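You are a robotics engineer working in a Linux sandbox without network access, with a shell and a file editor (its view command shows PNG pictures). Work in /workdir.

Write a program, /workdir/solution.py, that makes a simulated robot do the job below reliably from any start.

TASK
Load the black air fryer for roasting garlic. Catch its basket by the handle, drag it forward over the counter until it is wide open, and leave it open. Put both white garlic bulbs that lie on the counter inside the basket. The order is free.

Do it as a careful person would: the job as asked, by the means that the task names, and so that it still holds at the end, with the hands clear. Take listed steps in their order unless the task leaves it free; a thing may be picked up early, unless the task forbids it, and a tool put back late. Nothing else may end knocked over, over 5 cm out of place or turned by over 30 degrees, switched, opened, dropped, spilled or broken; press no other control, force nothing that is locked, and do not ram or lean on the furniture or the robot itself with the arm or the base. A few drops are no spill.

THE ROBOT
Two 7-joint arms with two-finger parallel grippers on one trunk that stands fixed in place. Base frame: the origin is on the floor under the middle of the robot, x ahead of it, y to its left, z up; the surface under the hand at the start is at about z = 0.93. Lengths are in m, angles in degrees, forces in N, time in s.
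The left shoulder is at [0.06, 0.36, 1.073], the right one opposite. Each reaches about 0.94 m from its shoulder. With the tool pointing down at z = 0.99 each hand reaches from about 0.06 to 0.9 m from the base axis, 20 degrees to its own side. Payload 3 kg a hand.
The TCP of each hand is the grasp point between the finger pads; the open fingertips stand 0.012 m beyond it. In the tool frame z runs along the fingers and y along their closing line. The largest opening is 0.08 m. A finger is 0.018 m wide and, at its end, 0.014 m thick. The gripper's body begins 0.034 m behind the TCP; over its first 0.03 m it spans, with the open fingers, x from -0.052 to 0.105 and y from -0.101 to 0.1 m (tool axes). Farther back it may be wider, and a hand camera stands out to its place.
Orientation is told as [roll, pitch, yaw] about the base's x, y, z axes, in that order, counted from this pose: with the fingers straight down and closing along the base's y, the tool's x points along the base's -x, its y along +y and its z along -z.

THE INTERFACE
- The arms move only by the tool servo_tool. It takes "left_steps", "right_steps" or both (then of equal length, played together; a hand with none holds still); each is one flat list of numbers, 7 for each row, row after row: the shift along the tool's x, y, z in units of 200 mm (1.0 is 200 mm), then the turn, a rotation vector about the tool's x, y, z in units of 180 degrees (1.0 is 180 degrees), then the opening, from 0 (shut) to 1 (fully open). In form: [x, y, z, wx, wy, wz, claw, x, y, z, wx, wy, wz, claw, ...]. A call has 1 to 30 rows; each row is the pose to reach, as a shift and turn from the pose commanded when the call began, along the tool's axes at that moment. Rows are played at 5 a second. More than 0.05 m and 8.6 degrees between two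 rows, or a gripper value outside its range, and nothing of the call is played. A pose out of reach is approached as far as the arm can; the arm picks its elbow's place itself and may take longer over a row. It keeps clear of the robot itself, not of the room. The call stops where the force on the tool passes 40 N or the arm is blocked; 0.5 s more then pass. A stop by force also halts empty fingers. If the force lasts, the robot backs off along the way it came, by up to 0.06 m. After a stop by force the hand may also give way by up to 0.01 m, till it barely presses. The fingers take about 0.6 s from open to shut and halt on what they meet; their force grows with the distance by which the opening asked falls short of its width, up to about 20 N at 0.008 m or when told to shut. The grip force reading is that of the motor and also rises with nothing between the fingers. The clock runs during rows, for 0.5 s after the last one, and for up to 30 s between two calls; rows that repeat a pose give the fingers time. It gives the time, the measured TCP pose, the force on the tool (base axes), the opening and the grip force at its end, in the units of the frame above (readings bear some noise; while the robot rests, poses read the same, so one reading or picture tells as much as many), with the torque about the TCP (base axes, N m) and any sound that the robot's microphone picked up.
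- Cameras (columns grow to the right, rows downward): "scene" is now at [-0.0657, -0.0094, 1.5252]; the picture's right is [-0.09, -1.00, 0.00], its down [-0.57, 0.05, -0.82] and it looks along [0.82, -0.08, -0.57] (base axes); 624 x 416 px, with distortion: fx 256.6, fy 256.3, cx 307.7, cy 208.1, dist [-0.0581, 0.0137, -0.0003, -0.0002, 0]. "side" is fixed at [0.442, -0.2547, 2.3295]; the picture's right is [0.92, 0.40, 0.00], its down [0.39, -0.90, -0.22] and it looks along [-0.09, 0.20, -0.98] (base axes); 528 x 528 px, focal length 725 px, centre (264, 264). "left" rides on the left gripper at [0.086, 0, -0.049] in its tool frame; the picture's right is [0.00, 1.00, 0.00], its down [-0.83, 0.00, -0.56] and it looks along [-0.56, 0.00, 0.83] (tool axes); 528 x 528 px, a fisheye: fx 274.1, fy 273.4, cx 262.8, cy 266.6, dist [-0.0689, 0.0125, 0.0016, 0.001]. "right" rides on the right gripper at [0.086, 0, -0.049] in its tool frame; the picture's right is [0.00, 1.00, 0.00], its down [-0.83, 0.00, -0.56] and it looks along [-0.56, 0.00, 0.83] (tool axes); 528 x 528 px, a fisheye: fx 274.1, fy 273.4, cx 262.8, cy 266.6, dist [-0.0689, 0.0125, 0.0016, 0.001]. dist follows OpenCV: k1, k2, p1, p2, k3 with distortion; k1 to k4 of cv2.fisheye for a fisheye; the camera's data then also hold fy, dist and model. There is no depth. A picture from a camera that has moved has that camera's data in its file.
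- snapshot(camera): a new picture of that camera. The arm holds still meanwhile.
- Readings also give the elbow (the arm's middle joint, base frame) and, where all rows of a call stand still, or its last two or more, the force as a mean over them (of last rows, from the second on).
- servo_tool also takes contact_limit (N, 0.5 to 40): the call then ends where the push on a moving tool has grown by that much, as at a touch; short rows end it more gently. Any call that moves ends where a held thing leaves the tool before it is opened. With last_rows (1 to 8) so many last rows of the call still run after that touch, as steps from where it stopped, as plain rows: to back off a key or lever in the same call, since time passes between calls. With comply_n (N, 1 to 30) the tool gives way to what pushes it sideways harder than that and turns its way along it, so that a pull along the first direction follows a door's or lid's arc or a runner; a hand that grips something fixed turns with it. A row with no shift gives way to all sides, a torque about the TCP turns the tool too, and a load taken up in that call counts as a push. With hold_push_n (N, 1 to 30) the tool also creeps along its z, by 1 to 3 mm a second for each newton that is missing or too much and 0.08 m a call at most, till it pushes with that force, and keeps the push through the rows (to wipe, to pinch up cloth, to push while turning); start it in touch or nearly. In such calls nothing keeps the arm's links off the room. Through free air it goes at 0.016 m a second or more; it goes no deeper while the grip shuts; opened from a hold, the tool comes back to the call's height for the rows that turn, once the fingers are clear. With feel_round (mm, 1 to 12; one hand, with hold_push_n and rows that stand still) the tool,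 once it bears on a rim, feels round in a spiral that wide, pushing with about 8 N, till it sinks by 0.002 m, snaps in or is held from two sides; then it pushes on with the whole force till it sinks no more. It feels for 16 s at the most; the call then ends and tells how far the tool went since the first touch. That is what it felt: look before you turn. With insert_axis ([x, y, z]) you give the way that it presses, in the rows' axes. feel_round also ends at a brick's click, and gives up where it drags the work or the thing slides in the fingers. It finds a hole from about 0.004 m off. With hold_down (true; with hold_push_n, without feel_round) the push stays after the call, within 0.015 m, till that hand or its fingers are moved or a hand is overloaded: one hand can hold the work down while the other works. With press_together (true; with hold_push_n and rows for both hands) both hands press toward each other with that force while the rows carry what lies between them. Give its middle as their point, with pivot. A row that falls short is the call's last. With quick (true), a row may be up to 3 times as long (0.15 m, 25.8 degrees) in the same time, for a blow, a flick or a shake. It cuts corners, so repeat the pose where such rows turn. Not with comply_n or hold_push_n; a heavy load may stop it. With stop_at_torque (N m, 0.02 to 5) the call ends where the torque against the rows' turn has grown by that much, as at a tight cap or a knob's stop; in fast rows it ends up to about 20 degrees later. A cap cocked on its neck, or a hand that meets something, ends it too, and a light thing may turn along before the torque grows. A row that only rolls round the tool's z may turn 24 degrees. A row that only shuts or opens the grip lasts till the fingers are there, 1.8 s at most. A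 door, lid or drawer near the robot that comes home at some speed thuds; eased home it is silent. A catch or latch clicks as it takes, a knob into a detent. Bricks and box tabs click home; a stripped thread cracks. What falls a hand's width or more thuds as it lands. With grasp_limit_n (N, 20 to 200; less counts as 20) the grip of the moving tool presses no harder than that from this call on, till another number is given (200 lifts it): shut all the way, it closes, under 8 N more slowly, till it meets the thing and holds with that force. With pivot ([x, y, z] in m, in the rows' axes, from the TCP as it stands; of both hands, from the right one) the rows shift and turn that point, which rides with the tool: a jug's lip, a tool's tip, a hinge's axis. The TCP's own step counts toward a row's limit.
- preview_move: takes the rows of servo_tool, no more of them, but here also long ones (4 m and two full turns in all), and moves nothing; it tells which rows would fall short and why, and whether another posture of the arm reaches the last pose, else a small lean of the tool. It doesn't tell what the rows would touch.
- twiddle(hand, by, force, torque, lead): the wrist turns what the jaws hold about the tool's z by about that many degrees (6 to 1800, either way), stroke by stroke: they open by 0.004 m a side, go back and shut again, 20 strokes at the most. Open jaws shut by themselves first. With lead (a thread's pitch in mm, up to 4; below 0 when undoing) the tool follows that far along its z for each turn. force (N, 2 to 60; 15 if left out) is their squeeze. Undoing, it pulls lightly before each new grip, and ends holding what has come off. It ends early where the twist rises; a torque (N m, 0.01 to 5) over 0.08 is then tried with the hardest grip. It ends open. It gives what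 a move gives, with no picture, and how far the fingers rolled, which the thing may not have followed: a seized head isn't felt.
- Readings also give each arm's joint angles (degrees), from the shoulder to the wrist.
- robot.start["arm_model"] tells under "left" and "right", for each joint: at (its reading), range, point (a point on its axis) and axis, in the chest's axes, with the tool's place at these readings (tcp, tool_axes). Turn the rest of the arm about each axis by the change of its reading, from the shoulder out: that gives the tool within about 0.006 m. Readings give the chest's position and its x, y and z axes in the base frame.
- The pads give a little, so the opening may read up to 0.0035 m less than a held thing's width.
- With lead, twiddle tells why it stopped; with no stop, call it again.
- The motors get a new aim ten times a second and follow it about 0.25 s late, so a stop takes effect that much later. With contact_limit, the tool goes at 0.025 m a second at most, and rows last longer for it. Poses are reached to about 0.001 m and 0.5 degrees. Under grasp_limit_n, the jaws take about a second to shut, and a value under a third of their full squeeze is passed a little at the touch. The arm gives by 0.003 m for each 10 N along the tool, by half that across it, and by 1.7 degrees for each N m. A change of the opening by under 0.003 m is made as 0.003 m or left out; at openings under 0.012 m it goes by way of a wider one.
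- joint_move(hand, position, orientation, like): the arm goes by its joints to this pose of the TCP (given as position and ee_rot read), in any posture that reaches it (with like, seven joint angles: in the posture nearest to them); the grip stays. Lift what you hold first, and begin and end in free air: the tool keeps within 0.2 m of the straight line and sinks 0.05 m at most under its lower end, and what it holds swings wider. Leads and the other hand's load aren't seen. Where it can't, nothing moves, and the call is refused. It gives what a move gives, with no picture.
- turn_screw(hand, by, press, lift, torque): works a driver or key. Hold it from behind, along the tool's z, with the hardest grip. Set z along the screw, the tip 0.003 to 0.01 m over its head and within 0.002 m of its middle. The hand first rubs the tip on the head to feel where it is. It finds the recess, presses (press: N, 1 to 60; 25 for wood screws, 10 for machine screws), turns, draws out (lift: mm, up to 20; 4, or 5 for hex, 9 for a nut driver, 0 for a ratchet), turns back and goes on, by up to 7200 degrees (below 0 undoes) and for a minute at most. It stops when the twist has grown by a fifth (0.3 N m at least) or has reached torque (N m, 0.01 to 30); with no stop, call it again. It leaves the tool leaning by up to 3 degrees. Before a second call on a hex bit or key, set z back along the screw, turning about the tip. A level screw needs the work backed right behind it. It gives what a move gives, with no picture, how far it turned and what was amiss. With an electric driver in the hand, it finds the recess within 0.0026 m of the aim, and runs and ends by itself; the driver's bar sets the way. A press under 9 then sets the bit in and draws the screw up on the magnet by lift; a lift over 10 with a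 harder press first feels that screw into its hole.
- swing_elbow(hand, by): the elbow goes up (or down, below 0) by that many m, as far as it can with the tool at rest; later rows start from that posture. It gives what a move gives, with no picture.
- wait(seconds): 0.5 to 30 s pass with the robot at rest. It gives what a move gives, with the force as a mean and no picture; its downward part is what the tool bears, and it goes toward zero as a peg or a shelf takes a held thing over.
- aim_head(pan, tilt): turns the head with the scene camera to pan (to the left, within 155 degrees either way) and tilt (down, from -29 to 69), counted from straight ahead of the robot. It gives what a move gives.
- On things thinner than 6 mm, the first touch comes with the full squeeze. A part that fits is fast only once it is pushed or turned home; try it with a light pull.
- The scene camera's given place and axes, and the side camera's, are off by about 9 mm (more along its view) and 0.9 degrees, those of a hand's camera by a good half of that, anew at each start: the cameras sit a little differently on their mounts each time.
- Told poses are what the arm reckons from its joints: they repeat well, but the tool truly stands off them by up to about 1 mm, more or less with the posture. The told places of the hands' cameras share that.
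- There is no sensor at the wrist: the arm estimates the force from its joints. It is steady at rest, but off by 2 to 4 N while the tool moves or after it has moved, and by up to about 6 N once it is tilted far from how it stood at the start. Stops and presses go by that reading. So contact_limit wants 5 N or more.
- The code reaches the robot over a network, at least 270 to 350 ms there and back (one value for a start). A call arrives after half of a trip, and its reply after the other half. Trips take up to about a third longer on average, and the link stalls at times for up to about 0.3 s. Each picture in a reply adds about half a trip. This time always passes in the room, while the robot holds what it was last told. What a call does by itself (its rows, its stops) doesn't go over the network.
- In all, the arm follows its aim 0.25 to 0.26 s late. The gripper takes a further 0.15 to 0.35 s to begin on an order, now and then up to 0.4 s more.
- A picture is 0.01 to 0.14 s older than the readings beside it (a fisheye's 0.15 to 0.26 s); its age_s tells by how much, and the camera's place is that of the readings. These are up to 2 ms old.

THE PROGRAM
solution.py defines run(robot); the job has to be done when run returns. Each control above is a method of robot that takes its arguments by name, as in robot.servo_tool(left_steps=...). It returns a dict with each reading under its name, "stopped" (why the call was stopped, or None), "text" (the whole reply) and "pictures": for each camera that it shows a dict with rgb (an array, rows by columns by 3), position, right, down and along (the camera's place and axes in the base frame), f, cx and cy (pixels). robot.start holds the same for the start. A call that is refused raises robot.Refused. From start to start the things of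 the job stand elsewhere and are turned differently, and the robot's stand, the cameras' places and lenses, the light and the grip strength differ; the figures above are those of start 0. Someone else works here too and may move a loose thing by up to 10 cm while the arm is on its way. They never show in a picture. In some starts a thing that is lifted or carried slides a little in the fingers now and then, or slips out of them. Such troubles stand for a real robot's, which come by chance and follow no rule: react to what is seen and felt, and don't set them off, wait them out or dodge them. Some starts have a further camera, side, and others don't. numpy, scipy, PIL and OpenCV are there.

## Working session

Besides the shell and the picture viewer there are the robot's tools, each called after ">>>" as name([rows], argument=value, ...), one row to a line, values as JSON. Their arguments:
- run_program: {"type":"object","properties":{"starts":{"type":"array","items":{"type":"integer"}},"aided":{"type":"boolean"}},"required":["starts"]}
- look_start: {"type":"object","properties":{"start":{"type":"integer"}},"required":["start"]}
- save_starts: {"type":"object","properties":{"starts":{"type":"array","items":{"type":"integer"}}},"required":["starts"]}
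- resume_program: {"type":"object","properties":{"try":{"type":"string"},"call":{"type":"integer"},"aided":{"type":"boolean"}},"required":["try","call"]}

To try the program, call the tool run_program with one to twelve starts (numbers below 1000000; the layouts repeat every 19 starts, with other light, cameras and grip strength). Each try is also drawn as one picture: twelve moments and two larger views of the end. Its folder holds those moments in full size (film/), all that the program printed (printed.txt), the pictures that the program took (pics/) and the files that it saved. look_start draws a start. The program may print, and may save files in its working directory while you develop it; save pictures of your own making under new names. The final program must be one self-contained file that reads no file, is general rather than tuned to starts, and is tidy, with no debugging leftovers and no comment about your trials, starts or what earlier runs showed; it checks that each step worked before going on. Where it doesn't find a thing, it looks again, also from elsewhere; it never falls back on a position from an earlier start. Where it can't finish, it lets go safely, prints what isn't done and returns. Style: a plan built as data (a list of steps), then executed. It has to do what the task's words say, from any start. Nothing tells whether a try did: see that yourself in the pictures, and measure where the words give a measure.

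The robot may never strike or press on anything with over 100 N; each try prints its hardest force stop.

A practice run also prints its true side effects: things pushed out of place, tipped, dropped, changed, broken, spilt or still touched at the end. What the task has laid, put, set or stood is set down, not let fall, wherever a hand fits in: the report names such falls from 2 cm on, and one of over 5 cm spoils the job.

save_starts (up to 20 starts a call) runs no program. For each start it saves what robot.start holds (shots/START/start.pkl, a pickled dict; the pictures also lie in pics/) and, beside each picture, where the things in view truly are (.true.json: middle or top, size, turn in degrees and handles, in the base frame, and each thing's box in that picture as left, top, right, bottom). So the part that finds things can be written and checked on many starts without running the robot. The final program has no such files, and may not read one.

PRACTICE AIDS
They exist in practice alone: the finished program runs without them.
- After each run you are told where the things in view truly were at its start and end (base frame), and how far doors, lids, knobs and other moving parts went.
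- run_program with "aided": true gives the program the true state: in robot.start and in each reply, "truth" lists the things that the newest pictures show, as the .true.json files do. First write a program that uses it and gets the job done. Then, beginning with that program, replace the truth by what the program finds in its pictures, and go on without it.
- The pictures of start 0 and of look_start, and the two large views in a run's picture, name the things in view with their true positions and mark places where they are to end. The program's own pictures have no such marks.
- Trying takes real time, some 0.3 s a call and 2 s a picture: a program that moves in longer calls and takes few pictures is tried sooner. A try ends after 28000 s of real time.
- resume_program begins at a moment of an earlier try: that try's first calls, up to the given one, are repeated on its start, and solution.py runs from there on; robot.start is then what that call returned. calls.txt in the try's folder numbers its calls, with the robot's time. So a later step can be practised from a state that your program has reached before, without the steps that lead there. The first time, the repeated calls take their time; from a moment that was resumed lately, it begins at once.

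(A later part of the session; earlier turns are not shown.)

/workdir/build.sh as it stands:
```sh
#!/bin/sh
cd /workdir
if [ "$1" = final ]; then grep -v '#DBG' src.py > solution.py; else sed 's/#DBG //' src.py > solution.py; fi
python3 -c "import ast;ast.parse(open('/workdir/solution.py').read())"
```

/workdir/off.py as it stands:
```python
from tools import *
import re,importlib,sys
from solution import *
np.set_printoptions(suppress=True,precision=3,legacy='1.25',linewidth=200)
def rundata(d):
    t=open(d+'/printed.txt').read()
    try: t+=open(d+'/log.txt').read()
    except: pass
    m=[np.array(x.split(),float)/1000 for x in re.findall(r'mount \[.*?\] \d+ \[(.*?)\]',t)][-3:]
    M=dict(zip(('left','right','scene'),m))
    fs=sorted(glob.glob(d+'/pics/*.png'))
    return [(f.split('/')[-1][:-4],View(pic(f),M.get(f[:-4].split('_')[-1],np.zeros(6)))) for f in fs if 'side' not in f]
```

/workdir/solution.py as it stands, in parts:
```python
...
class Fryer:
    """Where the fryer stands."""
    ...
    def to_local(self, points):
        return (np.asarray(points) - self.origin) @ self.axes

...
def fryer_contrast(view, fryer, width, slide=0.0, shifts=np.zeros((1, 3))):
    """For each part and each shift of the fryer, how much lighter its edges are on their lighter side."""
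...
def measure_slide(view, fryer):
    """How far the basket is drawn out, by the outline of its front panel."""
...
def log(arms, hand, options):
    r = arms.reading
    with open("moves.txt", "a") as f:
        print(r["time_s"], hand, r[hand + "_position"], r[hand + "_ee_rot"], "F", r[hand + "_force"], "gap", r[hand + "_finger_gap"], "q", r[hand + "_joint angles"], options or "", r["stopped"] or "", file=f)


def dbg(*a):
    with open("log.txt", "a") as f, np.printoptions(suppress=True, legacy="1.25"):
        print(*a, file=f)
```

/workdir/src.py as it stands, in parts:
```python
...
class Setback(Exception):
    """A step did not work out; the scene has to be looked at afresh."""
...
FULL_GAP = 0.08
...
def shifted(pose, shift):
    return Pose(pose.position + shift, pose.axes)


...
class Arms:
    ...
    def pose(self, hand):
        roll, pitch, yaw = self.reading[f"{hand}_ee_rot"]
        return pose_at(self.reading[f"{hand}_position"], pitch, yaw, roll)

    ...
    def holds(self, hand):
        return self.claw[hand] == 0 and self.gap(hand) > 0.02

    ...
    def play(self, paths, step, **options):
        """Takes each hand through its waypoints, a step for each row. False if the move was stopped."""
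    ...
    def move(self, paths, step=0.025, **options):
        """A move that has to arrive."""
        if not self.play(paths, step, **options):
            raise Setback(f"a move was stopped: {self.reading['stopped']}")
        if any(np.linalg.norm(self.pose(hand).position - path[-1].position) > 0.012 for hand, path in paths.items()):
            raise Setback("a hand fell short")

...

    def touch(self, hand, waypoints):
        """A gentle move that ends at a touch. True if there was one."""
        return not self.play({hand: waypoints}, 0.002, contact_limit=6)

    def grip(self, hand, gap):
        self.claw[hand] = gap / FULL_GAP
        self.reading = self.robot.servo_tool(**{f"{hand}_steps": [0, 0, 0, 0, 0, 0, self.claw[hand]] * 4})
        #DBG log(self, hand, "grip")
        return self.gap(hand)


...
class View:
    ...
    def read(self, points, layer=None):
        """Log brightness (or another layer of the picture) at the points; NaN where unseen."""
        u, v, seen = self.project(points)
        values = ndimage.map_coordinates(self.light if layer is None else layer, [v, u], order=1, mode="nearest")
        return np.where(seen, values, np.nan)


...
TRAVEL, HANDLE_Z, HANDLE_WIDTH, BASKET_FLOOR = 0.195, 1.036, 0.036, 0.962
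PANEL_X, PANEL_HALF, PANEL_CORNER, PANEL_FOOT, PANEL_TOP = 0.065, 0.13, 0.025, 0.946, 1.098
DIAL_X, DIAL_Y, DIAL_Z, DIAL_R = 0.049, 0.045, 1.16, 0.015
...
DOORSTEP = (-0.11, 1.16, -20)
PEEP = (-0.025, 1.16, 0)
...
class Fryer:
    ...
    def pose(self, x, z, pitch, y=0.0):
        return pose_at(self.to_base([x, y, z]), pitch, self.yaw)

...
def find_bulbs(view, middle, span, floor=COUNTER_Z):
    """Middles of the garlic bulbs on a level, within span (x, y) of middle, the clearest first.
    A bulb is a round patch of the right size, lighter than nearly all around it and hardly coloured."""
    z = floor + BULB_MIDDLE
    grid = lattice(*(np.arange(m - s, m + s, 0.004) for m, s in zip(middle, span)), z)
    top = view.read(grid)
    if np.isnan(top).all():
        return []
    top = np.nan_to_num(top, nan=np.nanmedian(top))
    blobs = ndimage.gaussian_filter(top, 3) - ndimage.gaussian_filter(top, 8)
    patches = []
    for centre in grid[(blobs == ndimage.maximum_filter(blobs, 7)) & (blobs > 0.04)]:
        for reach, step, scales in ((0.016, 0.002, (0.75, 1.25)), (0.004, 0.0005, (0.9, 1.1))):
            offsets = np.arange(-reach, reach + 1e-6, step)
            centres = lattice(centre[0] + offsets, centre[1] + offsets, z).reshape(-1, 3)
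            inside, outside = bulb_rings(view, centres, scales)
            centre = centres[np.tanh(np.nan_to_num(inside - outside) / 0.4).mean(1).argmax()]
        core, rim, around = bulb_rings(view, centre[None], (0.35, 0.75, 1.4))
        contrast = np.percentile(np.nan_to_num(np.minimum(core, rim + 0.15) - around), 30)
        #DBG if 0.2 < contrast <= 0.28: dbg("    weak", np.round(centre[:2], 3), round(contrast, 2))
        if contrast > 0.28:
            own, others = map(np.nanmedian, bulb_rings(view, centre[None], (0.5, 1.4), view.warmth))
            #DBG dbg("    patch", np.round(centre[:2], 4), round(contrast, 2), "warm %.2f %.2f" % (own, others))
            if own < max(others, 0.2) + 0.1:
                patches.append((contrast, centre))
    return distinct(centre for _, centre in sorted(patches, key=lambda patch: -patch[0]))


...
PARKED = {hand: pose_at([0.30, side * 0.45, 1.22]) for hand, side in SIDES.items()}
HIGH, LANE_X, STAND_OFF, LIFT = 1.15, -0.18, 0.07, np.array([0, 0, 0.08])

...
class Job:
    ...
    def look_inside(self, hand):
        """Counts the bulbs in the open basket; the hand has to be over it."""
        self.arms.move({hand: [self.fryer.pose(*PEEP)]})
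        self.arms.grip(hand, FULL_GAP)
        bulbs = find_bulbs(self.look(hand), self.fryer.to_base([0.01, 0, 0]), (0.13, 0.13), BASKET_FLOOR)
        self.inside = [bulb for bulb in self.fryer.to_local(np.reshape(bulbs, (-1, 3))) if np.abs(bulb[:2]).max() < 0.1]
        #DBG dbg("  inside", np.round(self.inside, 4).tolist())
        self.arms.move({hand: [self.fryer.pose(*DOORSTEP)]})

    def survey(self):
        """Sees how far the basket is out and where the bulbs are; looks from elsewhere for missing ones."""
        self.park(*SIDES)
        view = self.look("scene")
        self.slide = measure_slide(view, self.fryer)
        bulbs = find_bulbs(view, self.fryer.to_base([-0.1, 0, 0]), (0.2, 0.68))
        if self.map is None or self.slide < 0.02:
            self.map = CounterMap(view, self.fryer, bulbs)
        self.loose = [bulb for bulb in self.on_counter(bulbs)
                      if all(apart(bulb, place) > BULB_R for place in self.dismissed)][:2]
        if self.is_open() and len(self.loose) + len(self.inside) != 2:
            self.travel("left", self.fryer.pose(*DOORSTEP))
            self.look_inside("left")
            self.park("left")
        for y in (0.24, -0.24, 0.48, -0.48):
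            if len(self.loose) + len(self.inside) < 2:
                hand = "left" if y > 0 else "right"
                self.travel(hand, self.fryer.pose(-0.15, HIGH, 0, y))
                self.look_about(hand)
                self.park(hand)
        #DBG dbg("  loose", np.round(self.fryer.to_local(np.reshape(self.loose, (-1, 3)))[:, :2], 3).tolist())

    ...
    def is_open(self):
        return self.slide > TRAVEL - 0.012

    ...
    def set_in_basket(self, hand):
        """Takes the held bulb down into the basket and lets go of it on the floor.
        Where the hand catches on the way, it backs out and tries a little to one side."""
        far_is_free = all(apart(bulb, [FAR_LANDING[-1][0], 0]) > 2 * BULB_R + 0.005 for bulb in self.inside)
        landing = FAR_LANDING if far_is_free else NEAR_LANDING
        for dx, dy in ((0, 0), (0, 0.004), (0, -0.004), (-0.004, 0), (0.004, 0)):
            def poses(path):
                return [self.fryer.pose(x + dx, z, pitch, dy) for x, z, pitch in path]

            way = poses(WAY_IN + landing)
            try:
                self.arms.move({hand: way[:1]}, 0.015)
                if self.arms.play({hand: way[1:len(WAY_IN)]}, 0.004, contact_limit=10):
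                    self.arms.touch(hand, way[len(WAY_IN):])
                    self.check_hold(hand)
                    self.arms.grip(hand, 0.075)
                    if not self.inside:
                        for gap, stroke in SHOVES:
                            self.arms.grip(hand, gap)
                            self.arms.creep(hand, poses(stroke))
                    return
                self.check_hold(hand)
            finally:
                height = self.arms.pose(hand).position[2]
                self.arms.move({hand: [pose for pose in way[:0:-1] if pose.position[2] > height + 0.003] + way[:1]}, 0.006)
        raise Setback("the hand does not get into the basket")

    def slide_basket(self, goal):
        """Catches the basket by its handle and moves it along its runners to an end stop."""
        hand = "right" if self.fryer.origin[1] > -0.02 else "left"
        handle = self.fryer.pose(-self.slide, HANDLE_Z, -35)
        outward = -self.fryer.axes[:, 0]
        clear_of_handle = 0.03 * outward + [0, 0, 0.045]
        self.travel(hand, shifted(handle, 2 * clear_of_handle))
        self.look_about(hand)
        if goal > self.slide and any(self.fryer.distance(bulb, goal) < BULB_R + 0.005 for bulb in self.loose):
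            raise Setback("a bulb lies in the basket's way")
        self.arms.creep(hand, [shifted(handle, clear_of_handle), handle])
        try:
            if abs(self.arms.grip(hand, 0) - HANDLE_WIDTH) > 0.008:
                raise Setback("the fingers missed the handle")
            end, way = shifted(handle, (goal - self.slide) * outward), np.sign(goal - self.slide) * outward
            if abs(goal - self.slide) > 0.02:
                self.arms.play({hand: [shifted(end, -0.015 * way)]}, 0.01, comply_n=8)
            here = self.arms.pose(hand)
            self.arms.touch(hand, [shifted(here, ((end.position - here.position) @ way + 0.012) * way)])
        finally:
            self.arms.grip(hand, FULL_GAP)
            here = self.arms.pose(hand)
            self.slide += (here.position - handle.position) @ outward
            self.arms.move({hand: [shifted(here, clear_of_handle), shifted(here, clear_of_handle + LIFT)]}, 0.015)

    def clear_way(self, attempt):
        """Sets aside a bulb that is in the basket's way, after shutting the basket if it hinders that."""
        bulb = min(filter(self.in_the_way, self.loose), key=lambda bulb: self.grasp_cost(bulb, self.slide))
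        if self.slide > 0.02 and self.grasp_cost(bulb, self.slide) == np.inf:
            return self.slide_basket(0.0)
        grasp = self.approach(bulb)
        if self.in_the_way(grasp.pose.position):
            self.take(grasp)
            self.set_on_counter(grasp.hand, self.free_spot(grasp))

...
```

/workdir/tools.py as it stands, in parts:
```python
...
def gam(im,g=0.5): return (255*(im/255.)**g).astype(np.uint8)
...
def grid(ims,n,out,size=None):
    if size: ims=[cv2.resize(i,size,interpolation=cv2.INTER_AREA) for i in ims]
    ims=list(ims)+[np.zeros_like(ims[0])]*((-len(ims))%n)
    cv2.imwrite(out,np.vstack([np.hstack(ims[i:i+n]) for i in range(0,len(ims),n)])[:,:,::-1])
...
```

View /workdir/runs/009_start0/film.png

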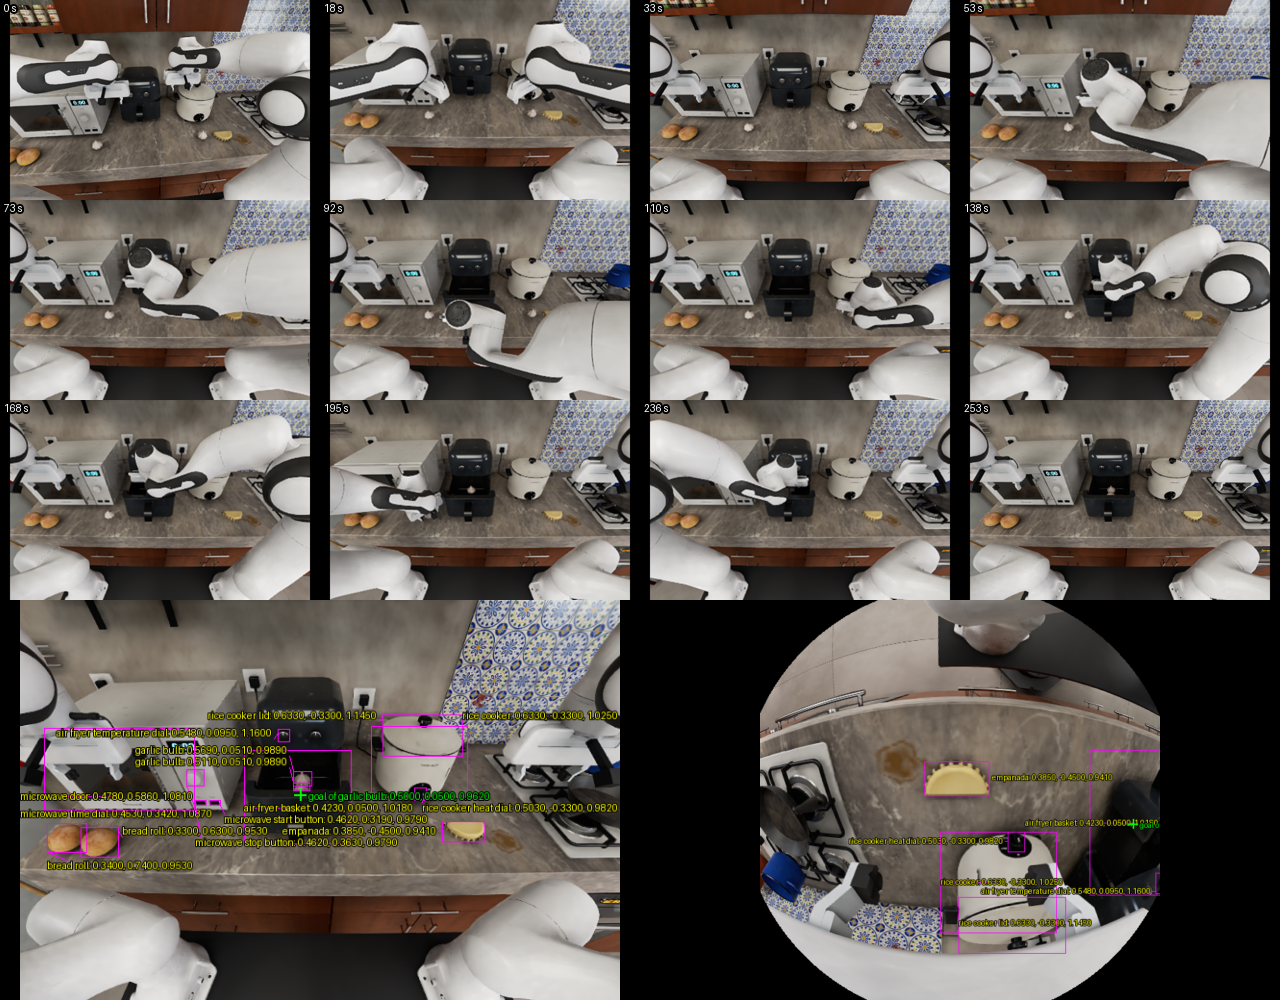

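```bash
cd /workdir && awk '$1>66 && $1<182' runs/009_start0/moves.txt | sed 's/ q \[[^]]*\]//; s/, / /g; s/.contact_limit.: /cl/' | cut -c1-150; grep -i "slide\|patch" runs/009_start0/log.txt | tail -12; tail -14 runs/009_start0/moves.txt | grep -o "q \[[^]]*\]" | sed -n '3p;6p'
```

```text
72.7 right [0.4221 0.0509 1.1254] [-0.2 -35.2 0.0] F [-1.1 -2.7 3.1] gap 0.08  
79.6 right [0.4824 0.0502 1.0359] [-0.2 -34.9 -0.3] F [-0.1 -1.5 3.1] gap 0.08 {cl10} 
81.8 right [0.4826 0.05 1.0354] [-0.1 -34.9 -0.3] F [0.6 -1.3 1.2] gap 0.0358 grip 
86.3 right [0.3111 0.0501 1.0357] [0.1 -34.7 -0.1] F [-1.1 -3.1 3.8] gap 0.0358 {'comply_n': 8} 
90.0 right [0.2876 0.0501 1.0357] [0.0 -34.8 -0.1] F [0.2 -6.3 2.2] gap 0.0358 {cl6} stopped in row 14 (right hand): the force on the tool changed by 
92.4 right [0.2877 0.0517 1.0361] [0.1 -34.8 -0.1] F [-0.5 -2.0 3.5] gap 0.0794 grip 
95.2 right [0.2566 0.0512 1.1608] [0.1 -34.7 -0.1] F [-0.2 -0.6 2.9] gap 0.0794  
100.6 right [0.2986 -0.4506 1.2186] [0.2 -0.3 -0.2] F [-0.7 2.3 2.7] gap 0.0794  
105.3 right [0.376 -0.3105 1.0199] [0.0 -14.9 -15.2] F [-1.6 -0.3 3.6] gap 0.0794  
110.3 right [0.3962 -0.3148 0.9533] [0.0 -14.8 -14.6] F [-0.7 -1.5 1.3] gap 0.0794 {cl10} 
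113.0 right [0.3963 -0.3146 0.9534] [0.0 -14.9 -14.6] F [-1.0 -1.3 1.8] gap 0.0515 grip 
115.0 right [0.3955 -0.3143 1.0331] [0.1 -14.9 -15.0] F [1.0 1.7 1.8] gap 0.0515  
117.2 right [0.3943 -0.3139 1.1507] [0.1 -14.9 -15.0] F [0.3 0.8 3.1] gap 0.0515  
121.0 right [0.3815 0.0507 1.1585] [0.1 -20.0 -0.4] F [-1.7 -1.8 1.8] gap 0.0515  
123.2 right [0.4747 0.051 1.1602] [0.0 -20.4 -0.4] F [-0.8 0.4 3.4] gap 0.0515  
128.5 right [0.5166 0.0495 1.0916] [-0.3 -26.6 -0.1] F [-0.9 -1.2 2.8] gap 0.0515 {cl10} 
133.5 right [0.5247 0.0502 1.0242] [0.0 -26.1 -0.3] F [-0.4 -0.6 2.5] gap 0.0515 {cl10} 
137.7 right [0.5255 0.0497 1.0069] [0.0 -18.9 -0.2] F [0.1 -0.4 2.1] gap 0.0515 {cl6} 
141.9 right [0.5322 0.0504 0.9853] [-0.1 -14.8 -0.5] F [-2.3 -0.6 2.8] gap 0.0515 {cl6} stopped in row 17 (right hand): the force on the tool changed 
144.0 right [0.5322 0.0504 0.9852] [-0.1 -14.8 -0.5] F [-2.3 -0.5 2.4] gap 0.0755 grip 
145.6 right [0.5322 0.0504 0.9852] [-0.1 -14.8 -0.5] F [-2.2 -0.5 2.4] gap 0.0755 grip 
150.4 right [0.5032 0.0504 0.9851] [0.0 -0.2 -0.2] F [-1.5 -0.5 0.1] gap 0.0755 {cl10} 
152.4 right [0.5032 0.0504 0.9851] [0.0 -0.2 -0.2] F [-1.6 -0.5 0.1] gap 0.0384 grip 
158.1 right [0.5191 0.0493 0.9872] [0.0 -14.0 -0.3] F [0.8 1.5 1.9] gap 0.0384 {cl10} 
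160.1 right [0.5194 0.0496 0.9877] [0.1 -13.7 -0.3] F [0.1 -1.0 1.1] gap 0.0144 grip 
163.5 right [0.5232 0.0501 1.0095] [0.1 -19.9 -0.3] F [-0.4 -1.6 2.1] gap 0.0144 {cl10} 
167.7 right [0.5217 0.0509 1.0811] [-0.1 -29.4 -0.2] F [0.3 -0.9 2.1] gap 0.0144  
172.1 right [0.4748 0.0501 1.1589] [0.1 -20.0 -0.4] F [-1.0 -2.6 4.0] gap 0.0144  
173.7 right [0.4649 0.0502 1.1604] [0.1 -0.2 -0.2] F [-0.6 -0.5 0.3] gap 0.0144  
176.3 right [0.4652 0.0502 1.1603] [0.0 -0.2 -0.2] F [-0.6 -0.5 0.2] gap 0.0794 grip 
178.6 right [0.3794 0.0514 1.1607] [-0.2 -20.0 -0.3] F [-0.6 -0.2 3.2] gap 0.0794  
    patch [ 0.3955 -0.3145] 0.72 warm 0.13 0.22
    patch [0.569  0.0508] 2.03 warm 0.22 0.01
  slide 0.187
    patch [0.378  0.2903] 0.75 warm 0.07 0.18
    patch [0.393  0.0623] 0.4 warm 0.04 0.03
    patch [0.609  0.0538] 2.02 warm 0.17 0.14
    patch [0.3772 0.2899] 0.75 warm 0.12 0.21
    patch [0.51   0.0508] 1.94 warm 0.24 0.04
    patch [0.572  0.0513] 1.64 warm 0.23 0.05
  slide 0.187
    patch [0.393  0.0623] 0.36 warm 0.04 -0.00
    patch [0.59   0.0583] 0.82 warm 0.18 0.15
q [17.5, -17.4, 20.6, 128.2, -7.4, 52.4, 41.6]
q [11.0, 0.1, 24.6, 131.5, -13.3, 37.6, 44.9]
```

```bash
cd /workdir && cat > t_v.py <<'E'
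from off import *
import solution; solution.dbg=lambda *a:None
V=rundata('runs/009_start0'); F=Fryer(.490,.0503,-.3); ims=[]
for n,v in V[10:]:
    r=[]
    for foot in(.946,.951,.956):
        solution.PANEL_FOOT=foot; r.append(round(measure_slide(v,F),3))
    sl=np.arange(-.01,.215,.001); sc=[fryer_contrast(v,F,.003,s) for s in sl]
    print(n,F.to_local(v.position),v.axes[:,2],r,'edges',sl[np.argmax([s['left edge']+s['right edge'] for s in sc])].round(3))
D=dict(V); ks=[n for n,v in V if 'scene' not in n]
grid([gam(D[k].picture['rgb'],.6) for k in ks[-5:]]+[gam(V[-1][1].picture['rgb'][60:360,160:460],.6)],3,'v/a.png',(420,420))
E
python3 t_v.py
```

```text
021_scene [-0.562 -0.057  1.518] [ 0.775  0.009 -0.631] [0.005, 0.006, 0.006] edges 0.001
023_left [-0.262 -0.005  1.148] [ 0.901 -0.    -0.433] [0.0, 0.001, 0.0] edges -0.001
026_left [-0.182 -0.003  1.082] [ 0.982 -0.007 -0.187] [0.0, 0.003, 0.0] edges -0.003
031_right [-0.252  0.004  1.151] [ 0.897 -0.006 -0.441] [0.0, 0.001, 0.008] edges -0.0
033_right [-0.18   0.003  1.085] [ 0.981 -0.001 -0.196] [0.0, 0.003, 0.009] edges -0.002
037_scene [-0.566 -0.057  1.51 ] [ 0.718  0.009 -0.696] [0.007, 0.009, 0.002] edges 0.002
041_right [-0.171  0.003  1.118] [ 0.934  0.004 -0.357] [0.005, 0.007, 0.0] edges -0.002
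054_scene [-0.566 -0.057  1.51 ] [ 0.718  0.009 -0.696] [0.187, 0.19, 0.193] edges 0.195
058_right [-0.207 -0.333  1.048] [ 0.728 -0.19  -0.659] [0.068, 0.068, 0.068] edges 0.067
088_right [-0.113  0.003  1.212] [ 0.562  0.004 -0.828] [0.195, 0.195, 0.159] edges 0.158
093_scene [-0.566 -0.057  1.51 ] [ 0.718  0.009 -0.696] [0.187, 0.19, 0.193] edges 0.195
098_left [-0.176  0.172  1.075] [ 0.401  0.4   -0.824] [0.077, 0.077, 0.079] edges 0.154
119_left [-0.117 -0.003  1.213] [ 0.56  -0.003 -0.829] [0.195, 0.195, 0.195] edges 0.202
124_scene [-0.566 -0.057  1.51 ] [ 0.718  0.009 -0.696] [0.187, 0.19, 0.193] edges 0.195
```

View /workdir/v/a.png

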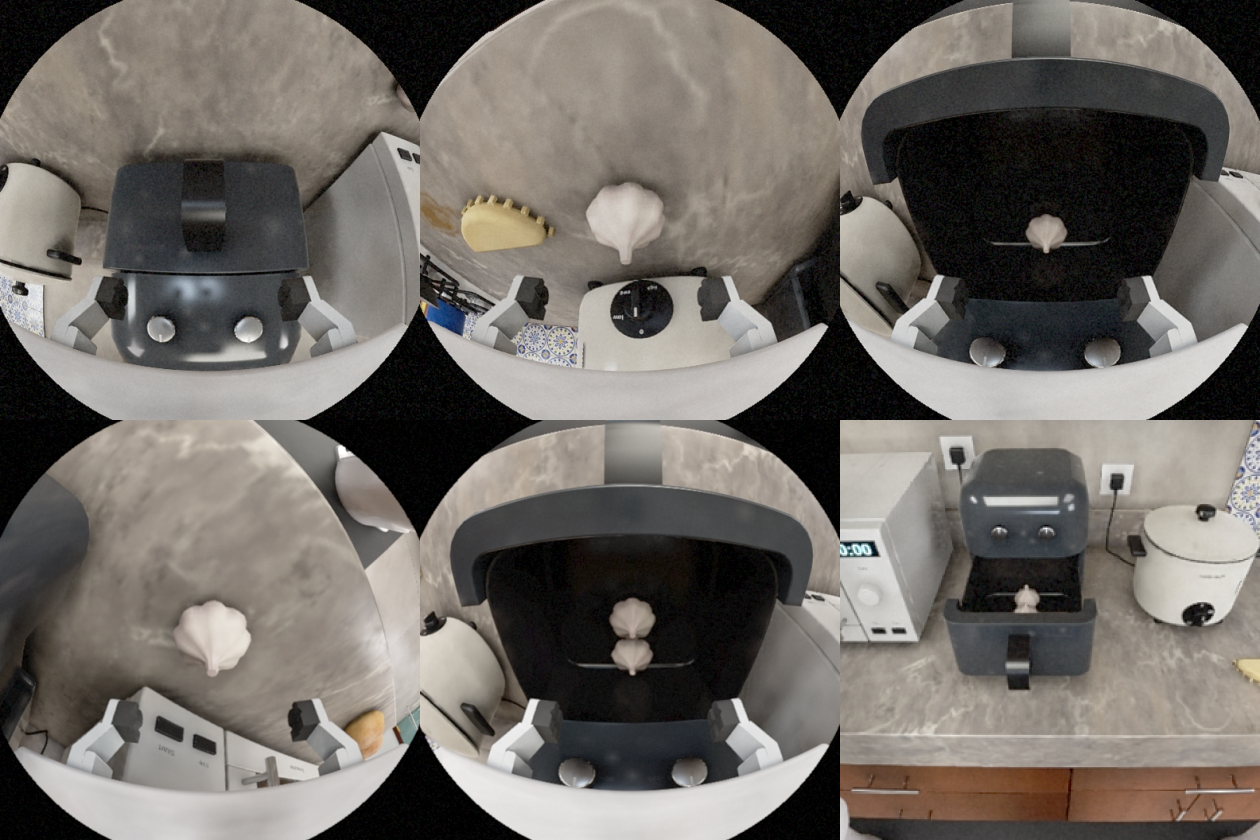

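```bash
cd /workdir && python3 - <<'E'
s=open('src.py').read()
def rep(a,b):
    global s
    assert s.count(a)==1,(s.count(a),a)
    s=s.replace(a,b)
rep("0.025, 0.946, 1.098","0.025, 0.955, 1.098")
rep('''        self.slide = measure_slide(view, self.fryer)
''','''        seen_slide = measure_slide(view, self.fryer)
        if abs(seen_slide - self.slide) > SLIDE_TOLERANCE:
            self.slide = seen_slide
''')
rep("self.map is None or self.slide < 0.02","self.map is None or self.slide < SLIDE_TOLERANCE")
rep("if self.slide > 0.02 and","if self.slide > SLIDE_TOLERANCE and")
rep("return self.slide > TRAVEL - 0.012","return self.slide > TRAVEL - 0.004")
rep("HIGH, LANE_X,","SLIDE_TOLERANCE = 0.02\nHIGH, LANE_X,")
a=s.index("        try:\n            if abs(self.arms.grip(hand, 0) - HANDLE"); b=s.index("    def clear_way")
s=s[:a]+'''        at_stop = False
        try:
            if abs(self.arms.grip(hand, 0) - HANDLE_WIDTH) > 0.008:
                raise Setback("the fingers missed the handle")
            end, way = shifted(handle, (goal - self.slide) * outward), np.sign(goal - self.slide) * outward
            if abs(goal - self.slide) > SLIDE_TOLERANCE:
                self.arms.play({hand: [shifted(end, -0.015 * way)]}, 0.01, comply_n=8)
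            if not self.arms.holds(hand):
                raise Setback("the handle slipped out of the fingers")
            here = self.arms.pose(hand)
            beyond = shifted(here, ((end.position - here.position) @ way + 0.015) * way)
            at_stop = self.arms.touch(hand, [beyond], 10) and self.arms.holds(hand)
        finally:
            self.arms.grip(hand, FULL_GAP)
            here = self.arms.pose(hand)
            slide = np.clip(self.slide + (here.position - handle.position) @ outward, 0, TRAVEL)
            self.slide = goal if at_stop and abs(slide - goal) < SLIDE_TOLERANCE else slide
            #DBG dbg("  pulled", round((here.position - handle.position) @ outward, 4), at_stop, "y", here.position[1])
            self.arms.move({hand: [shifted(here, clear_of_handle), shifted(here, clear_of_handle + LIFT)]}, 0.015)

'''+s[b:]
rep('''    def touch(self, hand, waypoints):''','''    def touch(self, hand, waypoints, force=6):''')
rep("0.002, contact_limit=6)","0.002, contact_limit=force)")
rep('''                self.arms.move({hand: [pose for pose in way[:0:-1] if pose.position[2] > height + 0.003] + way[:1]}, 0.006)
''','''                way_out = [pose for pose in way[:0:-1] if pose.position[2] > height + 0.003] + way[:1]
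                self.arms.move({hand: way_out}, 0.006)
                self.arms.move({hand: [self.fryer.pose(*DOORSTEP)]})
''')
rep("if own < max(others, 0.2) + 0.1:","if own < min(others, 0.35) + 0.12 or contrast > 1:")
rep('''        self.arms.move({hand: [self.fryer.pose(*PEEP)]})
        self.arms.grip(hand, FULL_GAP)
''','''        self.arms.grip(hand, FULL_GAP)
        self.arms.move({hand: [self.fryer.pose(*PEEP)]})
''')
open('src.py','w').write(s)
E
./build.sh; cat > rep.sh <<'E'
#!/bin/sh
# short report of the newest try folders
cd /workdir
for d in $(ls -d runs/$1_*); do echo "== $d"; grep -v "weak\|patch\|mount\|alone\|fine [12]\|calibrated\|is found" $d/log.txt | sed 's/STEP/\nSTEP/; s/no bulb is in the basket.s way/clear/; s/the basket is wide open/open/; s/ bulbs* [isare]* in the basket//' | tr -s ' ' | tr '\n' '|' | sed 's/||/\n/g' | cut -c1-${2:-330}; echo; done
E
chmod +x rep.sh
```

```text
(no output)
```

>>> run_program(starts=[20,22,23,25,26,35])

```text
start 20: the program ran to its end; ended at 286 s after 116 calls; force stops 0; side effects: none; picture: runs/010_start20/film.png
truly, at the start (base frame, m): air fryer basket middle [0.667, 0.0, 1.018], slid to 0.0 (shut 0.0, open 0.195); garlic bulb middle [0.412, 0.17, 0.957], turned -178.0 degrees; garlic bulb middle [0.317, -0.205, 0.957], turned -177.0 degrees; microwave time dial middle [0.503, 0.292, 1.087], turned to -0.0 degrees (shut 0.0, open 330.0); air fryer temperature dial middle [0.598, 0.045, 1.16], turned to 0.0 degrees (shut 0.0, open 270.0); microwave start button middle [0.512, 0.27, 0.979], slid to -0.0 (shut 0.0, open 0.002); microwave stop button middle [0.512, 0.314, 0.979], slid to -0.0 (shut 0.0, open 0.002); air fryer timer dial middle [0.598, -0.045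, 1.16], turned to 0.0 degrees (shut 0.0, open 270.0); rice cooker lid middle [0.683, -0.38, 1.145], turned -90.0 degrees; rice cooker heat dial middle [0.553, -0.38, 0.982], turned to 210.0 degrees (shut 210.0, open 0.0); rice cooker middle [0.683, -0.38, 1.025], turned -90.0 degrees; microwave door middle [0.528, 0.536, 1.081], turned to 0.0 degrees (shut 0.0, open 100.0)
truly, at the end (base frame, m): air fryer basket middle [0.472, 0.0, 1.018], slid to 0.195 (shut 0.0, open 0.195); garlic bulb middle [0.621, 0.003, 0.989], turned -158.0 degrees; air fryer basket inside top [0.549, 0.0, 0.962], turned -90.0 degrees; garlic bulb middle [0.56, 0.001, 0.989], turned -170.0 degrees; microwave door middle [0.528, 0.536, 1.081], turned to 0.0 degrees (shut 0.0, open 100.0); microwave time dial middle [0.503, 0.292, 1.087], turned to -0.0 degrees (shut 0.0, open 330.0); bread roll middle [0.38, 0.58, 0.953]; empanada middle [0.396, -0.575, 0.941], turned 90.0 degrees; microwave stop button middle [0.512, 0.314, 0.979], slid to -0.0 (shut 0.0, open 0.002); rice cooker heat dial middle [0.553, -0.38, 0.982], turned to 210.0 degrees (shut 210.0, open 0.0); microwave start button middle [0.512, 0.27, 0.979], slid to -0.0 (shut 0.0, open 0.002); bread roll middle [0.39, 0.69, 0.953]; rice cooker lid middle [0.683, -0.38, 1.145], turned -90.0 degrees; rice cooker middle [0.683, -0.38, 1.025], turned -90.0 degrees
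truly, parts that move: air fryer basket slides from 0 (shut) to 195 (open) mm: 0 at the start, 0 to 195 on the way, 195 at the end; microwave time dial turns from 0 (shut) to 330 (open) degrees: -0 at the start, -0 to -0 on the way, -0 at the end; air fryer temperature dial turns from 0 (shut) to 270 (open) degrees: 0 at the start, 0 to 0 on the way, 0 at the end; microwave start button slides from 0 (shut) to 2 (open) mm: -0 at the start, -0 to -0 on the way, -0 at the end; microwave stop button slides from 0 (shut) to 2 (open) mm: -0 at the start, -0 to -0 on the way, -0 at the end; air fryer timer dial turns from 0 (shut) to 270 (open) degrees: 0 at the start, 0 to 0 on the way, 0 at the end; rice cooker heat dial turns from 210 (shut) to 0 (open) degrees: 210 at the start, 210 to 210 on the way, 210 at the end; microwave door turns from 0 (shut) to 100 (open) degrees: 0 at the start, 0 to 0 on the way, 0 at the end
Done: the basket is open, with both bulbs inside.

start 22: the program ran to its end; ended at 260 s after 100 calls; force stops 0; side effects: none; picture: runs/010_start22/film.png
truly, at the start (base frame, m): air fryer basket middle [0.717, 0.05, 1.018], slid to 0.0 (shut 0.0, open 0.195); garlic bulb middle [0.397, -0.076, 0.957], turned -103.0 degrees; garlic bulb middle [0.393, -0.244, 0.957], turned 62.0 degrees; rice cooker lid middle [0.733, -0.33, 1.145], turned -90.0 degrees; air fryer temperature dial middle [0.648, 0.095, 1.16], turned to 0.0 degrees (shut 0.0, open 270.0); air fryer timer dial middle [0.648, 0.005, 1.16], turned to 0.0 degrees (shut 0.0, open 270.0); microwave time dial middle [0.553, 0.342, 1.087], turned to -0.0 degrees (shut 0.0, open 330.0); rice cooker heat dial middle [0.603, -0.33, 0.982], turned to 210.0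 degrees (shut 210.0, open 0.0); rice cooker middle [0.733, -0.33, 1.025], turned -90.0 degrees; microwave start button middle [0.562, 0.319, 0.979], slid to -0.0 (shut 0.0, open 0.002); microwave stop button middle [0.562, 0.363, 0.979], slid to -0.0 (shut 0.0, open 0.002); rice cooker plug middle [0.988, -0.18, 1.13], turned -90.0 degrees
truly, at the end (base frame, m): air fryer basket middle [0.523, 0.05, 1.018], slid to 0.1949 (shut 0.0, open 0.195); garlic bulb middle [0.602, 0.052, 0.989], turned -137.0 degrees; air fryer basket inside top [0.6, 0.05, 0.962], turned -90.0 degrees; garlic bulb middle [0.672, 0.05, 0.989], turned 67.0 degrees; microwave time dial middle [0.553, 0.342, 1.087], turned to -0.0 degrees (shut 0.0, open 330.0); microwave door middle [0.578, 0.586, 1.081], turned to 0.0 degrees (shut 0.0, open 100.0); bread roll middle [0.43, 0.63, 0.953]; empanada middle [0.445, -0.627, 0.941], turned 90.0 degrees; microwave stop button middle [0.562, 0.363, 0.979], slid to -0.0 (shut 0.0, open 0.002); microwave start button middle [0.562, 0.319, 0.979], slid to -0.0 (shut 0.0, open 0.002); rice cooker heat dial middle [0.603, -0.33, 0.982], turned to 210.0 degrees (shut 210.0, open 0.0); bread roll middle [0.44, 0.74, 0.953]
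truly, parts that move: air fryer basket slides from 0 (shut) to 195 (open) mm: 0 at the start, 0 to 195 on the way, 194.9 at the end; air fryer temperature dial turns from 0 (shut) to 270 (open) degrees: 0 at the start, 0 to 0 on the way, 0 at the end; air fryer timer dial turns from 0 (shut) to 270 (open) degrees: 0 at the start, 0 to 0 on the way, 0 at the end; microwave time dial turns from 0 (shut) to 330 (open) degrees: -0 at the start, -0 to -0 on the way, -0 at the end; rice cooker heat dial turns from 210 (shut) to 0 (open) degrees: 210 at the start, 210 to 210 on the way, 210 at the end; microwave start button slides from 0 (shut) to 2 (open) mm: -0 at the start, -0 to -0 on the way, -0 at the end; microwave stop button slides from 0 (shut) to 2 (open) mm: -0 at the start, -0 to -0 on the way, -0 at the end; microwave door turns from 0 (shut) to 100 (open) degrees: 0 at the start, 0 to 0 on the way, 0 at the end
Done: the basket is open, with both bulbs inside.

start 23: the program ran to its end; ended at 274 s after 113 calls; force stops 0; side effects: none; picture: runs/010_start23/film.png
truly, at the start (base frame, m): air fryer basket middle [0.717, 0.1, 1.018], slid to 0.0 (shut 0.0, open 0.195); garlic bulb middle [0.488, 0.243, 0.957], turned 73.0 degrees; garlic bulb middle [0.378, -0.299, 0.957], turned -172.0 degrees; microwave time dial middle [0.552, 0.392, 1.087], turned to -0.0 degrees (shut 0.0, open 330.0); air fryer timer dial middle [0.648, 0.055, 1.16], turned to 0.0 degrees (shut 0.0, open 270.0); air fryer temperature dial middle [0.648, 0.145, 1.16], turned to 0.0 degrees (shut 0.0, open 270.0); rice cooker lid middle [0.733, -0.28, 1.145], turned -90.0 degrees; microwave start button middle [0.562, 0.37, 0.979], slid to -0.0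 (shut 0.0, open 0.002); microwave stop button middle [0.562, 0.414, 0.979], slid to -0.0 (shut 0.0, open 0.002); rice cooker heat dial middle [0.603, -0.28, 0.982], turned to 210.0 degrees (shut 210.0, open 0.0); rice cooker middle [0.733, -0.28, 1.025], turned -90.0 degrees; microwave door middle [0.578, 0.636, 1.081], turned to 0.0 degrees (shut 0.0, open 100.0)
truly, at the end (base frame, m): air fryer basket middle [0.523, 0.1, 1.018], slid to 0.1947 (shut 0.0, open 0.195); garlic bulb middle [0.603, 0.101, 0.989], turned 118.0 degrees; air fryer basket inside top [0.6, 0.1, 0.962], turned -90.0 degrees; garlic bulb middle [0.67, 0.103, 0.989], turned -167.0 degrees; microwave time dial middle [0.552, 0.392, 1.087], turned to -0.0 degrees (shut 0.0, open 330.0); empanada middle [0.445, -0.456, 0.941], turned 90.0 degrees; microwave stop button middle [0.562, 0.414, 0.979], slid to -0.0 (shut 0.0, open 0.002); microwave door middle [0.578, 0.636, 1.081], turned to 0.0 degrees (shut 0.0, open 100.0); microwave start button middle [0.562, 0.37, 0.979], slid to -0.0 (shut 0.0, open 0.002); bread roll middle [0.43, 0.68, 0.953]; rice cooker heat dial middle [0.603, -0.28, 0.982], turned to 210.0 degrees (shut 210.0, open 0.0)
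truly, parts that move: air fryer basket slides from 0 (shut) to 195 (open) mm: 0 at the start, 0 to 195 on the way, 194.7 at the end; microwave time dial turns from 0 (shut) to 330 (open) degrees: -0 at the start, -0 to -0 on the way, -0 at the end; air fryer timer dial turns from 0 (shut) to 270 (open) degrees: 0 at the start, 0 to 0 on the way, 0 at the end; air fryer temperature dial turns from 0 (shut) to 270 (open) degrees: 0 at the start, 0 to 0 on the way, 0 at the end; microwave start button slides from 0 (shut) to 2 (open) mm: -0 at the start, -0 to -0 on the way, -0 at the end; microwave stop button slides from 0 (shut) to 2 (open) mm: -0 at the start, -0 to -0 on the way, -0 at the end; rice cooker heat dial turns from 210 (shut) to 0 (open) degrees: 210 at the start, 210 to 210 on the way, 210 at the end; microwave door turns from 0 (shut) to 100 (open) degrees: 0 at the start, 0 to 0 on the way, 0 at the end
Done: the basket is open, with both bulbs inside.

start 25: the program ran to its end; ended at 354 s after 153 calls; force stops 0; side effects: none; picture: runs/010_start25/film.png
truly, at the start (base frame, m): air fryer basket middle [0.667, 0.05, 1.018], slid to 0.0 (shut 0.0, open 0.195); garlic bulb middle [0.332, 0.197, 0.957], turned 19.0 degrees; garlic bulb middle [0.346, 0.09, 0.957], turned -167.0 degrees; air fryer timer dial middle [0.598, 0.005, 1.16], turned to 0.0 degrees (shut 0.0, open 270.0); microwave time dial middle [0.503, 0.342, 1.087], turned to -0.0 degrees (shut 0.0, open 330.0); air fryer temperature dial middle [0.598, 0.095, 1.16], turned to 0.0 degrees (shut 0.0, open 270.0); microwave start button middle [0.512, 0.32, 0.979], slid to -0.0 (shut 0.0, open 0.002); microwave stop button middle [0.512, 0.364,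 0.979], slid to -0.0 (shut 0.0, open 0.002); rice cooker heat dial middle [0.553, -0.33, 0.982], turned to 210.0 degrees (shut 210.0, open 0.0); rice cooker lid middle [0.683, -0.33, 1.145], turned -90.0 degrees; microwave door middle [0.528, 0.586, 1.081], turned to 0.0 degrees (shut 0.0, open 100.0); rice cooker middle [0.683, -0.33, 1.025], turned -90.0 degrees; empanada middle [0.395, -0.403, 0.941], turned 90.0 degrees; bread roll middle [0.38, 0.63, 0.953]
truly, at the end (base frame, m): air fryer basket middle [0.473, 0.05, 1.018], slid to 0.1946 (shut 0.0, open 0.195); garlic bulb middle [0.554, 0.04, 0.987], turned 21.0 degrees; air fryer basket inside top [0.55, 0.05, 0.962], turned -90.0 degrees; garlic bulb middle [0.624, 0.056, 0.987], turned 170.0 degrees; microwave time dial middle [0.503, 0.342, 1.087], turned to -0.0 degrees (shut 0.0, open 330.0); microwave door middle [0.528, 0.586, 1.081], turned to 0.0 degrees (shut 0.0, open 100.0); empanada middle [0.395, -0.403, 0.941], turned 90.0 degrees; bread roll middle [0.38, 0.63, 0.953]; microwave stop button middle [0.512, 0.364, 0.979], slid to -0.0 (shut 0.0, open 0.002); microwave start button middle [0.512, 0.32, 0.979], slid to -0.0 (shut 0.0, open 0.002); rice cooker heat dial middle [0.553, -0.33, 0.982], turned to 210.0 degrees (shut 210.0, open 0.0); bread roll middle [0.39, 0.74, 0.953]; rice cooker lid middle [0.683, -0.33, 1.145], turned -90.0 degrees
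truly, parts that move: air fryer basket slides from 0 (shut) to 195 (open) mm: 0 at the start, 0 to 195 on the way, 194.6 at the end; air fryer timer dial turns from 0 (shut) to 270 (open) degrees: 0 at the start, 0 to 0 on the way, 0 at the end; microwave time dial turns from 0 (shut) to 330 (open) degrees: -0 at the start, -0 to -0 on the way, -0 at the end; air fryer temperature dial turns from 0 (shut) to 270 (open) degrees: 0 at the start, 0 to 0 on the way, 0 at the end; microwave start button slides from 0 (shut) to 2 (open) mm: -0 at the start, -0 to -0 on the way, -0 at the end; microwave stop button slides from 0 (shut) to 2 (open) mm: -0 at the start, -0 to -0 on the way, -0 at the end; rice cooker heat dial turns from 210 (shut) to 0 (open) degrees: 210 at the start, 210 to 210 on the way, 210 at the end; microwave door turns from 0 (shut) to 100 (open) degrees: 0 at the start, 0 to 0 on the way, 0 at the end
Setback: a move was stopped: stopped in row 7 (left hand): the held thing left the tool; the commanded pose is now the measured one
Setback: a move was stopped: stopped in row 6 (left hand): the held thing left the tool; the commanded pose is now the measured one
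Setback: a move was stopped: stopped in row 14 (left hand): the force on the tool changed by as much as was asked; the commanded pose now lies on the row's line, as far along as the tool got
Setback: a move was stopped: stopped in row 12 (left hand): the force on the tool changed by as much as was asked; the commanded pose now lies on the row's line, as far along as the tool got
Done: the basket is open, with both bulbs inside.

start 26: the program ran to its end; ended at 305 s after 128 calls; force stops 0; side effects: none; picture: runs/010_start26/film.png
truly, at the start (base frame, m): air fryer basket middle [0.617, 0.0, 1.018], slid to 0.0 (shut 0.0, open 0.195); garlic bulb middle [0.437, -0.186, 0.957], turned -18.0 degrees; garlic bulb middle [0.284, -0.254, 0.957], turned 65.0 degrees; air fryer temperature dial middle [0.548, 0.045, 1.16], turned to 0.0 degrees (shut 0.0, open 270.0); air fryer timer dial middle [0.548, -0.045, 1.16], turned to 0.0 degrees (shut 0.0, open 270.0); microwave time dial middle [0.453, 0.292, 1.087], turned to -0.0 degrees (shut 0.0, open 330.0); rice cooker lid middle [0.633, -0.38, 1.145], turned -90.0 degrees; rice cooker heat dial middle [0.503, -0.38, 0.982], turned to 210.0 degrees (shut 210.0, open 0.0); microwave start button middle [0.462, 0.27, 0.979], slid to -0.0 (shut 0.0, open 0.002); microwave stop button middle [0.462, 0.314, 0.979], slid to -0.0 (shut 0.0, open 0.002); rice cooker middle [0.633, -0.38, 1.025], turned -90.0 degrees; air fryer plug middle [0.888, 0.185, 1.2], turned -90.0 degrees
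truly, at the end (base frame, m): air fryer basket middle [0.423, 0.0, 1.018], slid to 0.1947 (shut 0.0, open 0.195); garlic bulb middle [0.572, -0.001, 0.989], turned -18.0 degrees; air fryer basket inside top [0.5, 0.0, 0.962], turned -90.0 degrees; garlic bulb middle [0.521, 0.001, 0.989], turned 68.0 degrees; microwave door middle [0.478, 0.536, 1.081], turned to 0.0 degrees (shut 0.0, open 100.0); microwave time dial middle [0.453, 0.292, 1.087], turned to -0.0 degrees (shut 0.0, open 330.0); bread roll middle [0.33, 0.58, 0.953]; rice cooker heat dial middle [0.503, -0.38, 0.982], turned to 210.0 degrees (shut 210.0, open 0.0); microwave stop button middle [0.462, 0.314, 0.979], slid to -0.0 (shut 0.0, open 0.002); microwave start button middle [0.462, 0.27, 0.979], slid to -0.0 (shut 0.0, open 0.002); rice cooker lid middle [0.633, -0.38, 1.145], turned -90.0 degrees; empanada middle [0.346, -0.664, 0.941], turned 90.0 degrees; bread roll middle [0.34, 0.69, 0.953]; rice cooker middle [0.633, -0.38, 1.025], turned -90.0 degrees; microwave turntable middle [0.658, 0.528, 0.978], turned to 0.0 degrees (shut 0.0, open 90.0)
truly, parts that move: air fryer basket slides from 0 (shut) to 195 (open) mm: 0 at the start, 0 to 194.9 on the way, 194.7 at the end; air fryer temperature dial turns from 0 (shut) to 270 (open) degrees: 0 at the start, 0 to 0 on the way, 0 at the end; air fryer timer dial turns from 0 (shut) to 270 (open) degrees: 0 at the start, 0 to 0 on the way, 0 at the end; microwave time dial turns from 0 (shut) to 330 (open) degrees: -0 at the start, -0 to -0 on the way, -0 at the end; rice cooker heat dial turns from 210 (shut) to 0 (open) degrees: 210 at the start, 210 to 210 on the way, 210 at the end; microwave start button slides from 0 (shut) to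 2 (open) mm: -0 at the start, -0 to -0 on the way, -0 at the end; microwave stop button slides from 0 (shut) to 2 (open) mm: -0 at the start, -0 to -0 on the way, -0 at the end; microwave door turns from 0 (shut) to 100 (open) degrees: 0 at the start, 0 to 0 on the way, 0 at the end
Done: the basket is open, with both bulbs inside.

start 35: the program ran to its end; ended at 296 s after 144 calls; force stops 0; side effects: none; picture: runs/010_start35/film.png
truly, at the start (base frame, m): air fryer basket middle [0.617, 0.0, 1.018], slid to 0.0 (shut 0.0, open 0.195); garlic bulb middle [0.302, 0.078, 0.957], turned 42.0 degrees; garlic bulb middle [0.405, -0.413, 0.957], turned 99.0 degrees; air fryer temperature dial middle [0.548, 0.045, 1.16], turned to 0.0 degrees (shut 0.0, open 270.0); rice cooker lid middle [0.633, -0.38, 1.145], turned -90.0 degrees; air fryer timer dial middle [0.548, -0.045, 1.16], turned to 0.0 degrees (shut 0.0, open 270.0); rice cooker heat dial middle [0.503, -0.38, 0.982], turned to 210.0 degrees (shut 210.0, open 0.0); microwave time dial middle [0.453, 0.292, 1.087], turned to -0.0 degrees (shut 0.0, open 330.0); rice cooker middle [0.633, -0.38, 1.025], turned -90.0 degrees; microwave start button middle [0.462, 0.269, 0.979], slid to -0.0 (shut 0.0, open 0.002); microwave stop button middle [0.462, 0.314, 0.979], slid to -0.0 (shut 0.0, open 0.002); air fryer plug middle [0.888, 0.185, 1.2], turned -90.0 degrees; rice cooker cord middle [0.826, -0.266, 0.972]; rice cooker plug middle [0.888, -0.23, 1.13], turned -90.0 degrees; air fryer cord middle [0.852, 0.179, 1.021]; microwave door middle [0.478, 0.536, 1.081], turned to 0.0 degrees (shut 0.0, open 100.0)
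truly, at the end (base frame, m): air fryer basket middle [0.423, 0.0, 1.018], slid to 0.1949 (shut 0.0, open 0.195); garlic bulb middle [0.302, 0.078, 0.957], turned 42.0 degrees; garlic bulb middle [0.57, 0.0, 0.989], turned 123.0 degrees; microwave door middle [0.478, 0.536, 1.081], turned to 0.0 degrees (shut 0.0, open 100.0); microwave time dial middle [0.453, 0.292, 1.087], turned to -0.0 degrees (shut 0.0, open 330.0); bread roll middle [0.33, 0.58, 0.953]; rice cooker heat dial middle [0.503, -0.38, 0.982], turned to 210.0 degrees (shut 210.0, open 0.0); microwave stop button middle [0.462, 0.314, 0.979], slid to -0.0 (shut 0.0, open 0.002); microwave start button middle [0.462, 0.269, 0.979], slid to -0.0 (shut 0.0, open 0.002); rice cooker lid middle [0.633, -0.38, 1.145], turned -90.0 degrees; bread roll middle [0.34, 0.69, 0.953]; empanada middle [0.345, -0.68, 0.941], turned 90.0 degrees; rice cooker middle [0.633, -0.38, 1.025], turned -90.0 degrees; microwave turntable middle [0.658, 0.528, 0.978], turned to 0.0 degrees (shut 0.0, open 90.0)
truly, parts that move: air fryer basket slides from 0 (shut) to 195 (open) mm: 0 at the start, 0 to 195 on the way, 194.9 at the end; air fryer temperature dial turns from 0 (shut) to 270 (open) degrees: 0 at the start, 0 to 0 on the way, 0 at the end; air fryer timer dial turns from 0 (shut) to 270 (open) degrees: 0 at the start, 0 to 0 on the way, 0 at the end; rice cooker heat dial turns from 210 (shut) to 0 (open) degrees: 210 at the start, 210 to 210 on the way, 210 at the end; microwave time dial turns from 0 (shut) to 330 (open) degrees: -0 at the start, -0 to -0 on the way, -0 at the end; microwave start button slides from 0 (shut) to 2 (open) mm: -0 at the start, -0 to -0 on the way, -0 at the end; microwave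 stop button slides from 0 (shut) to 2 (open) mm: -0 at the start, -0 to -0 on the way, -0 at the end; microwave door turns from 0 (shut) to 100 (open) degrees: 0 at the start, 0 to 0 on the way, 0 at the end
Setback: no grasp reaches the bulb
Setback: no grasp reaches the bulb
Setback: no grasp reaches the bulb
Setback: no grasp reaches the bulb
Setback: no grasp reaches the bulb
Setback: no grasp reaches the bulb
Not done: both bulbs are in the basket
```

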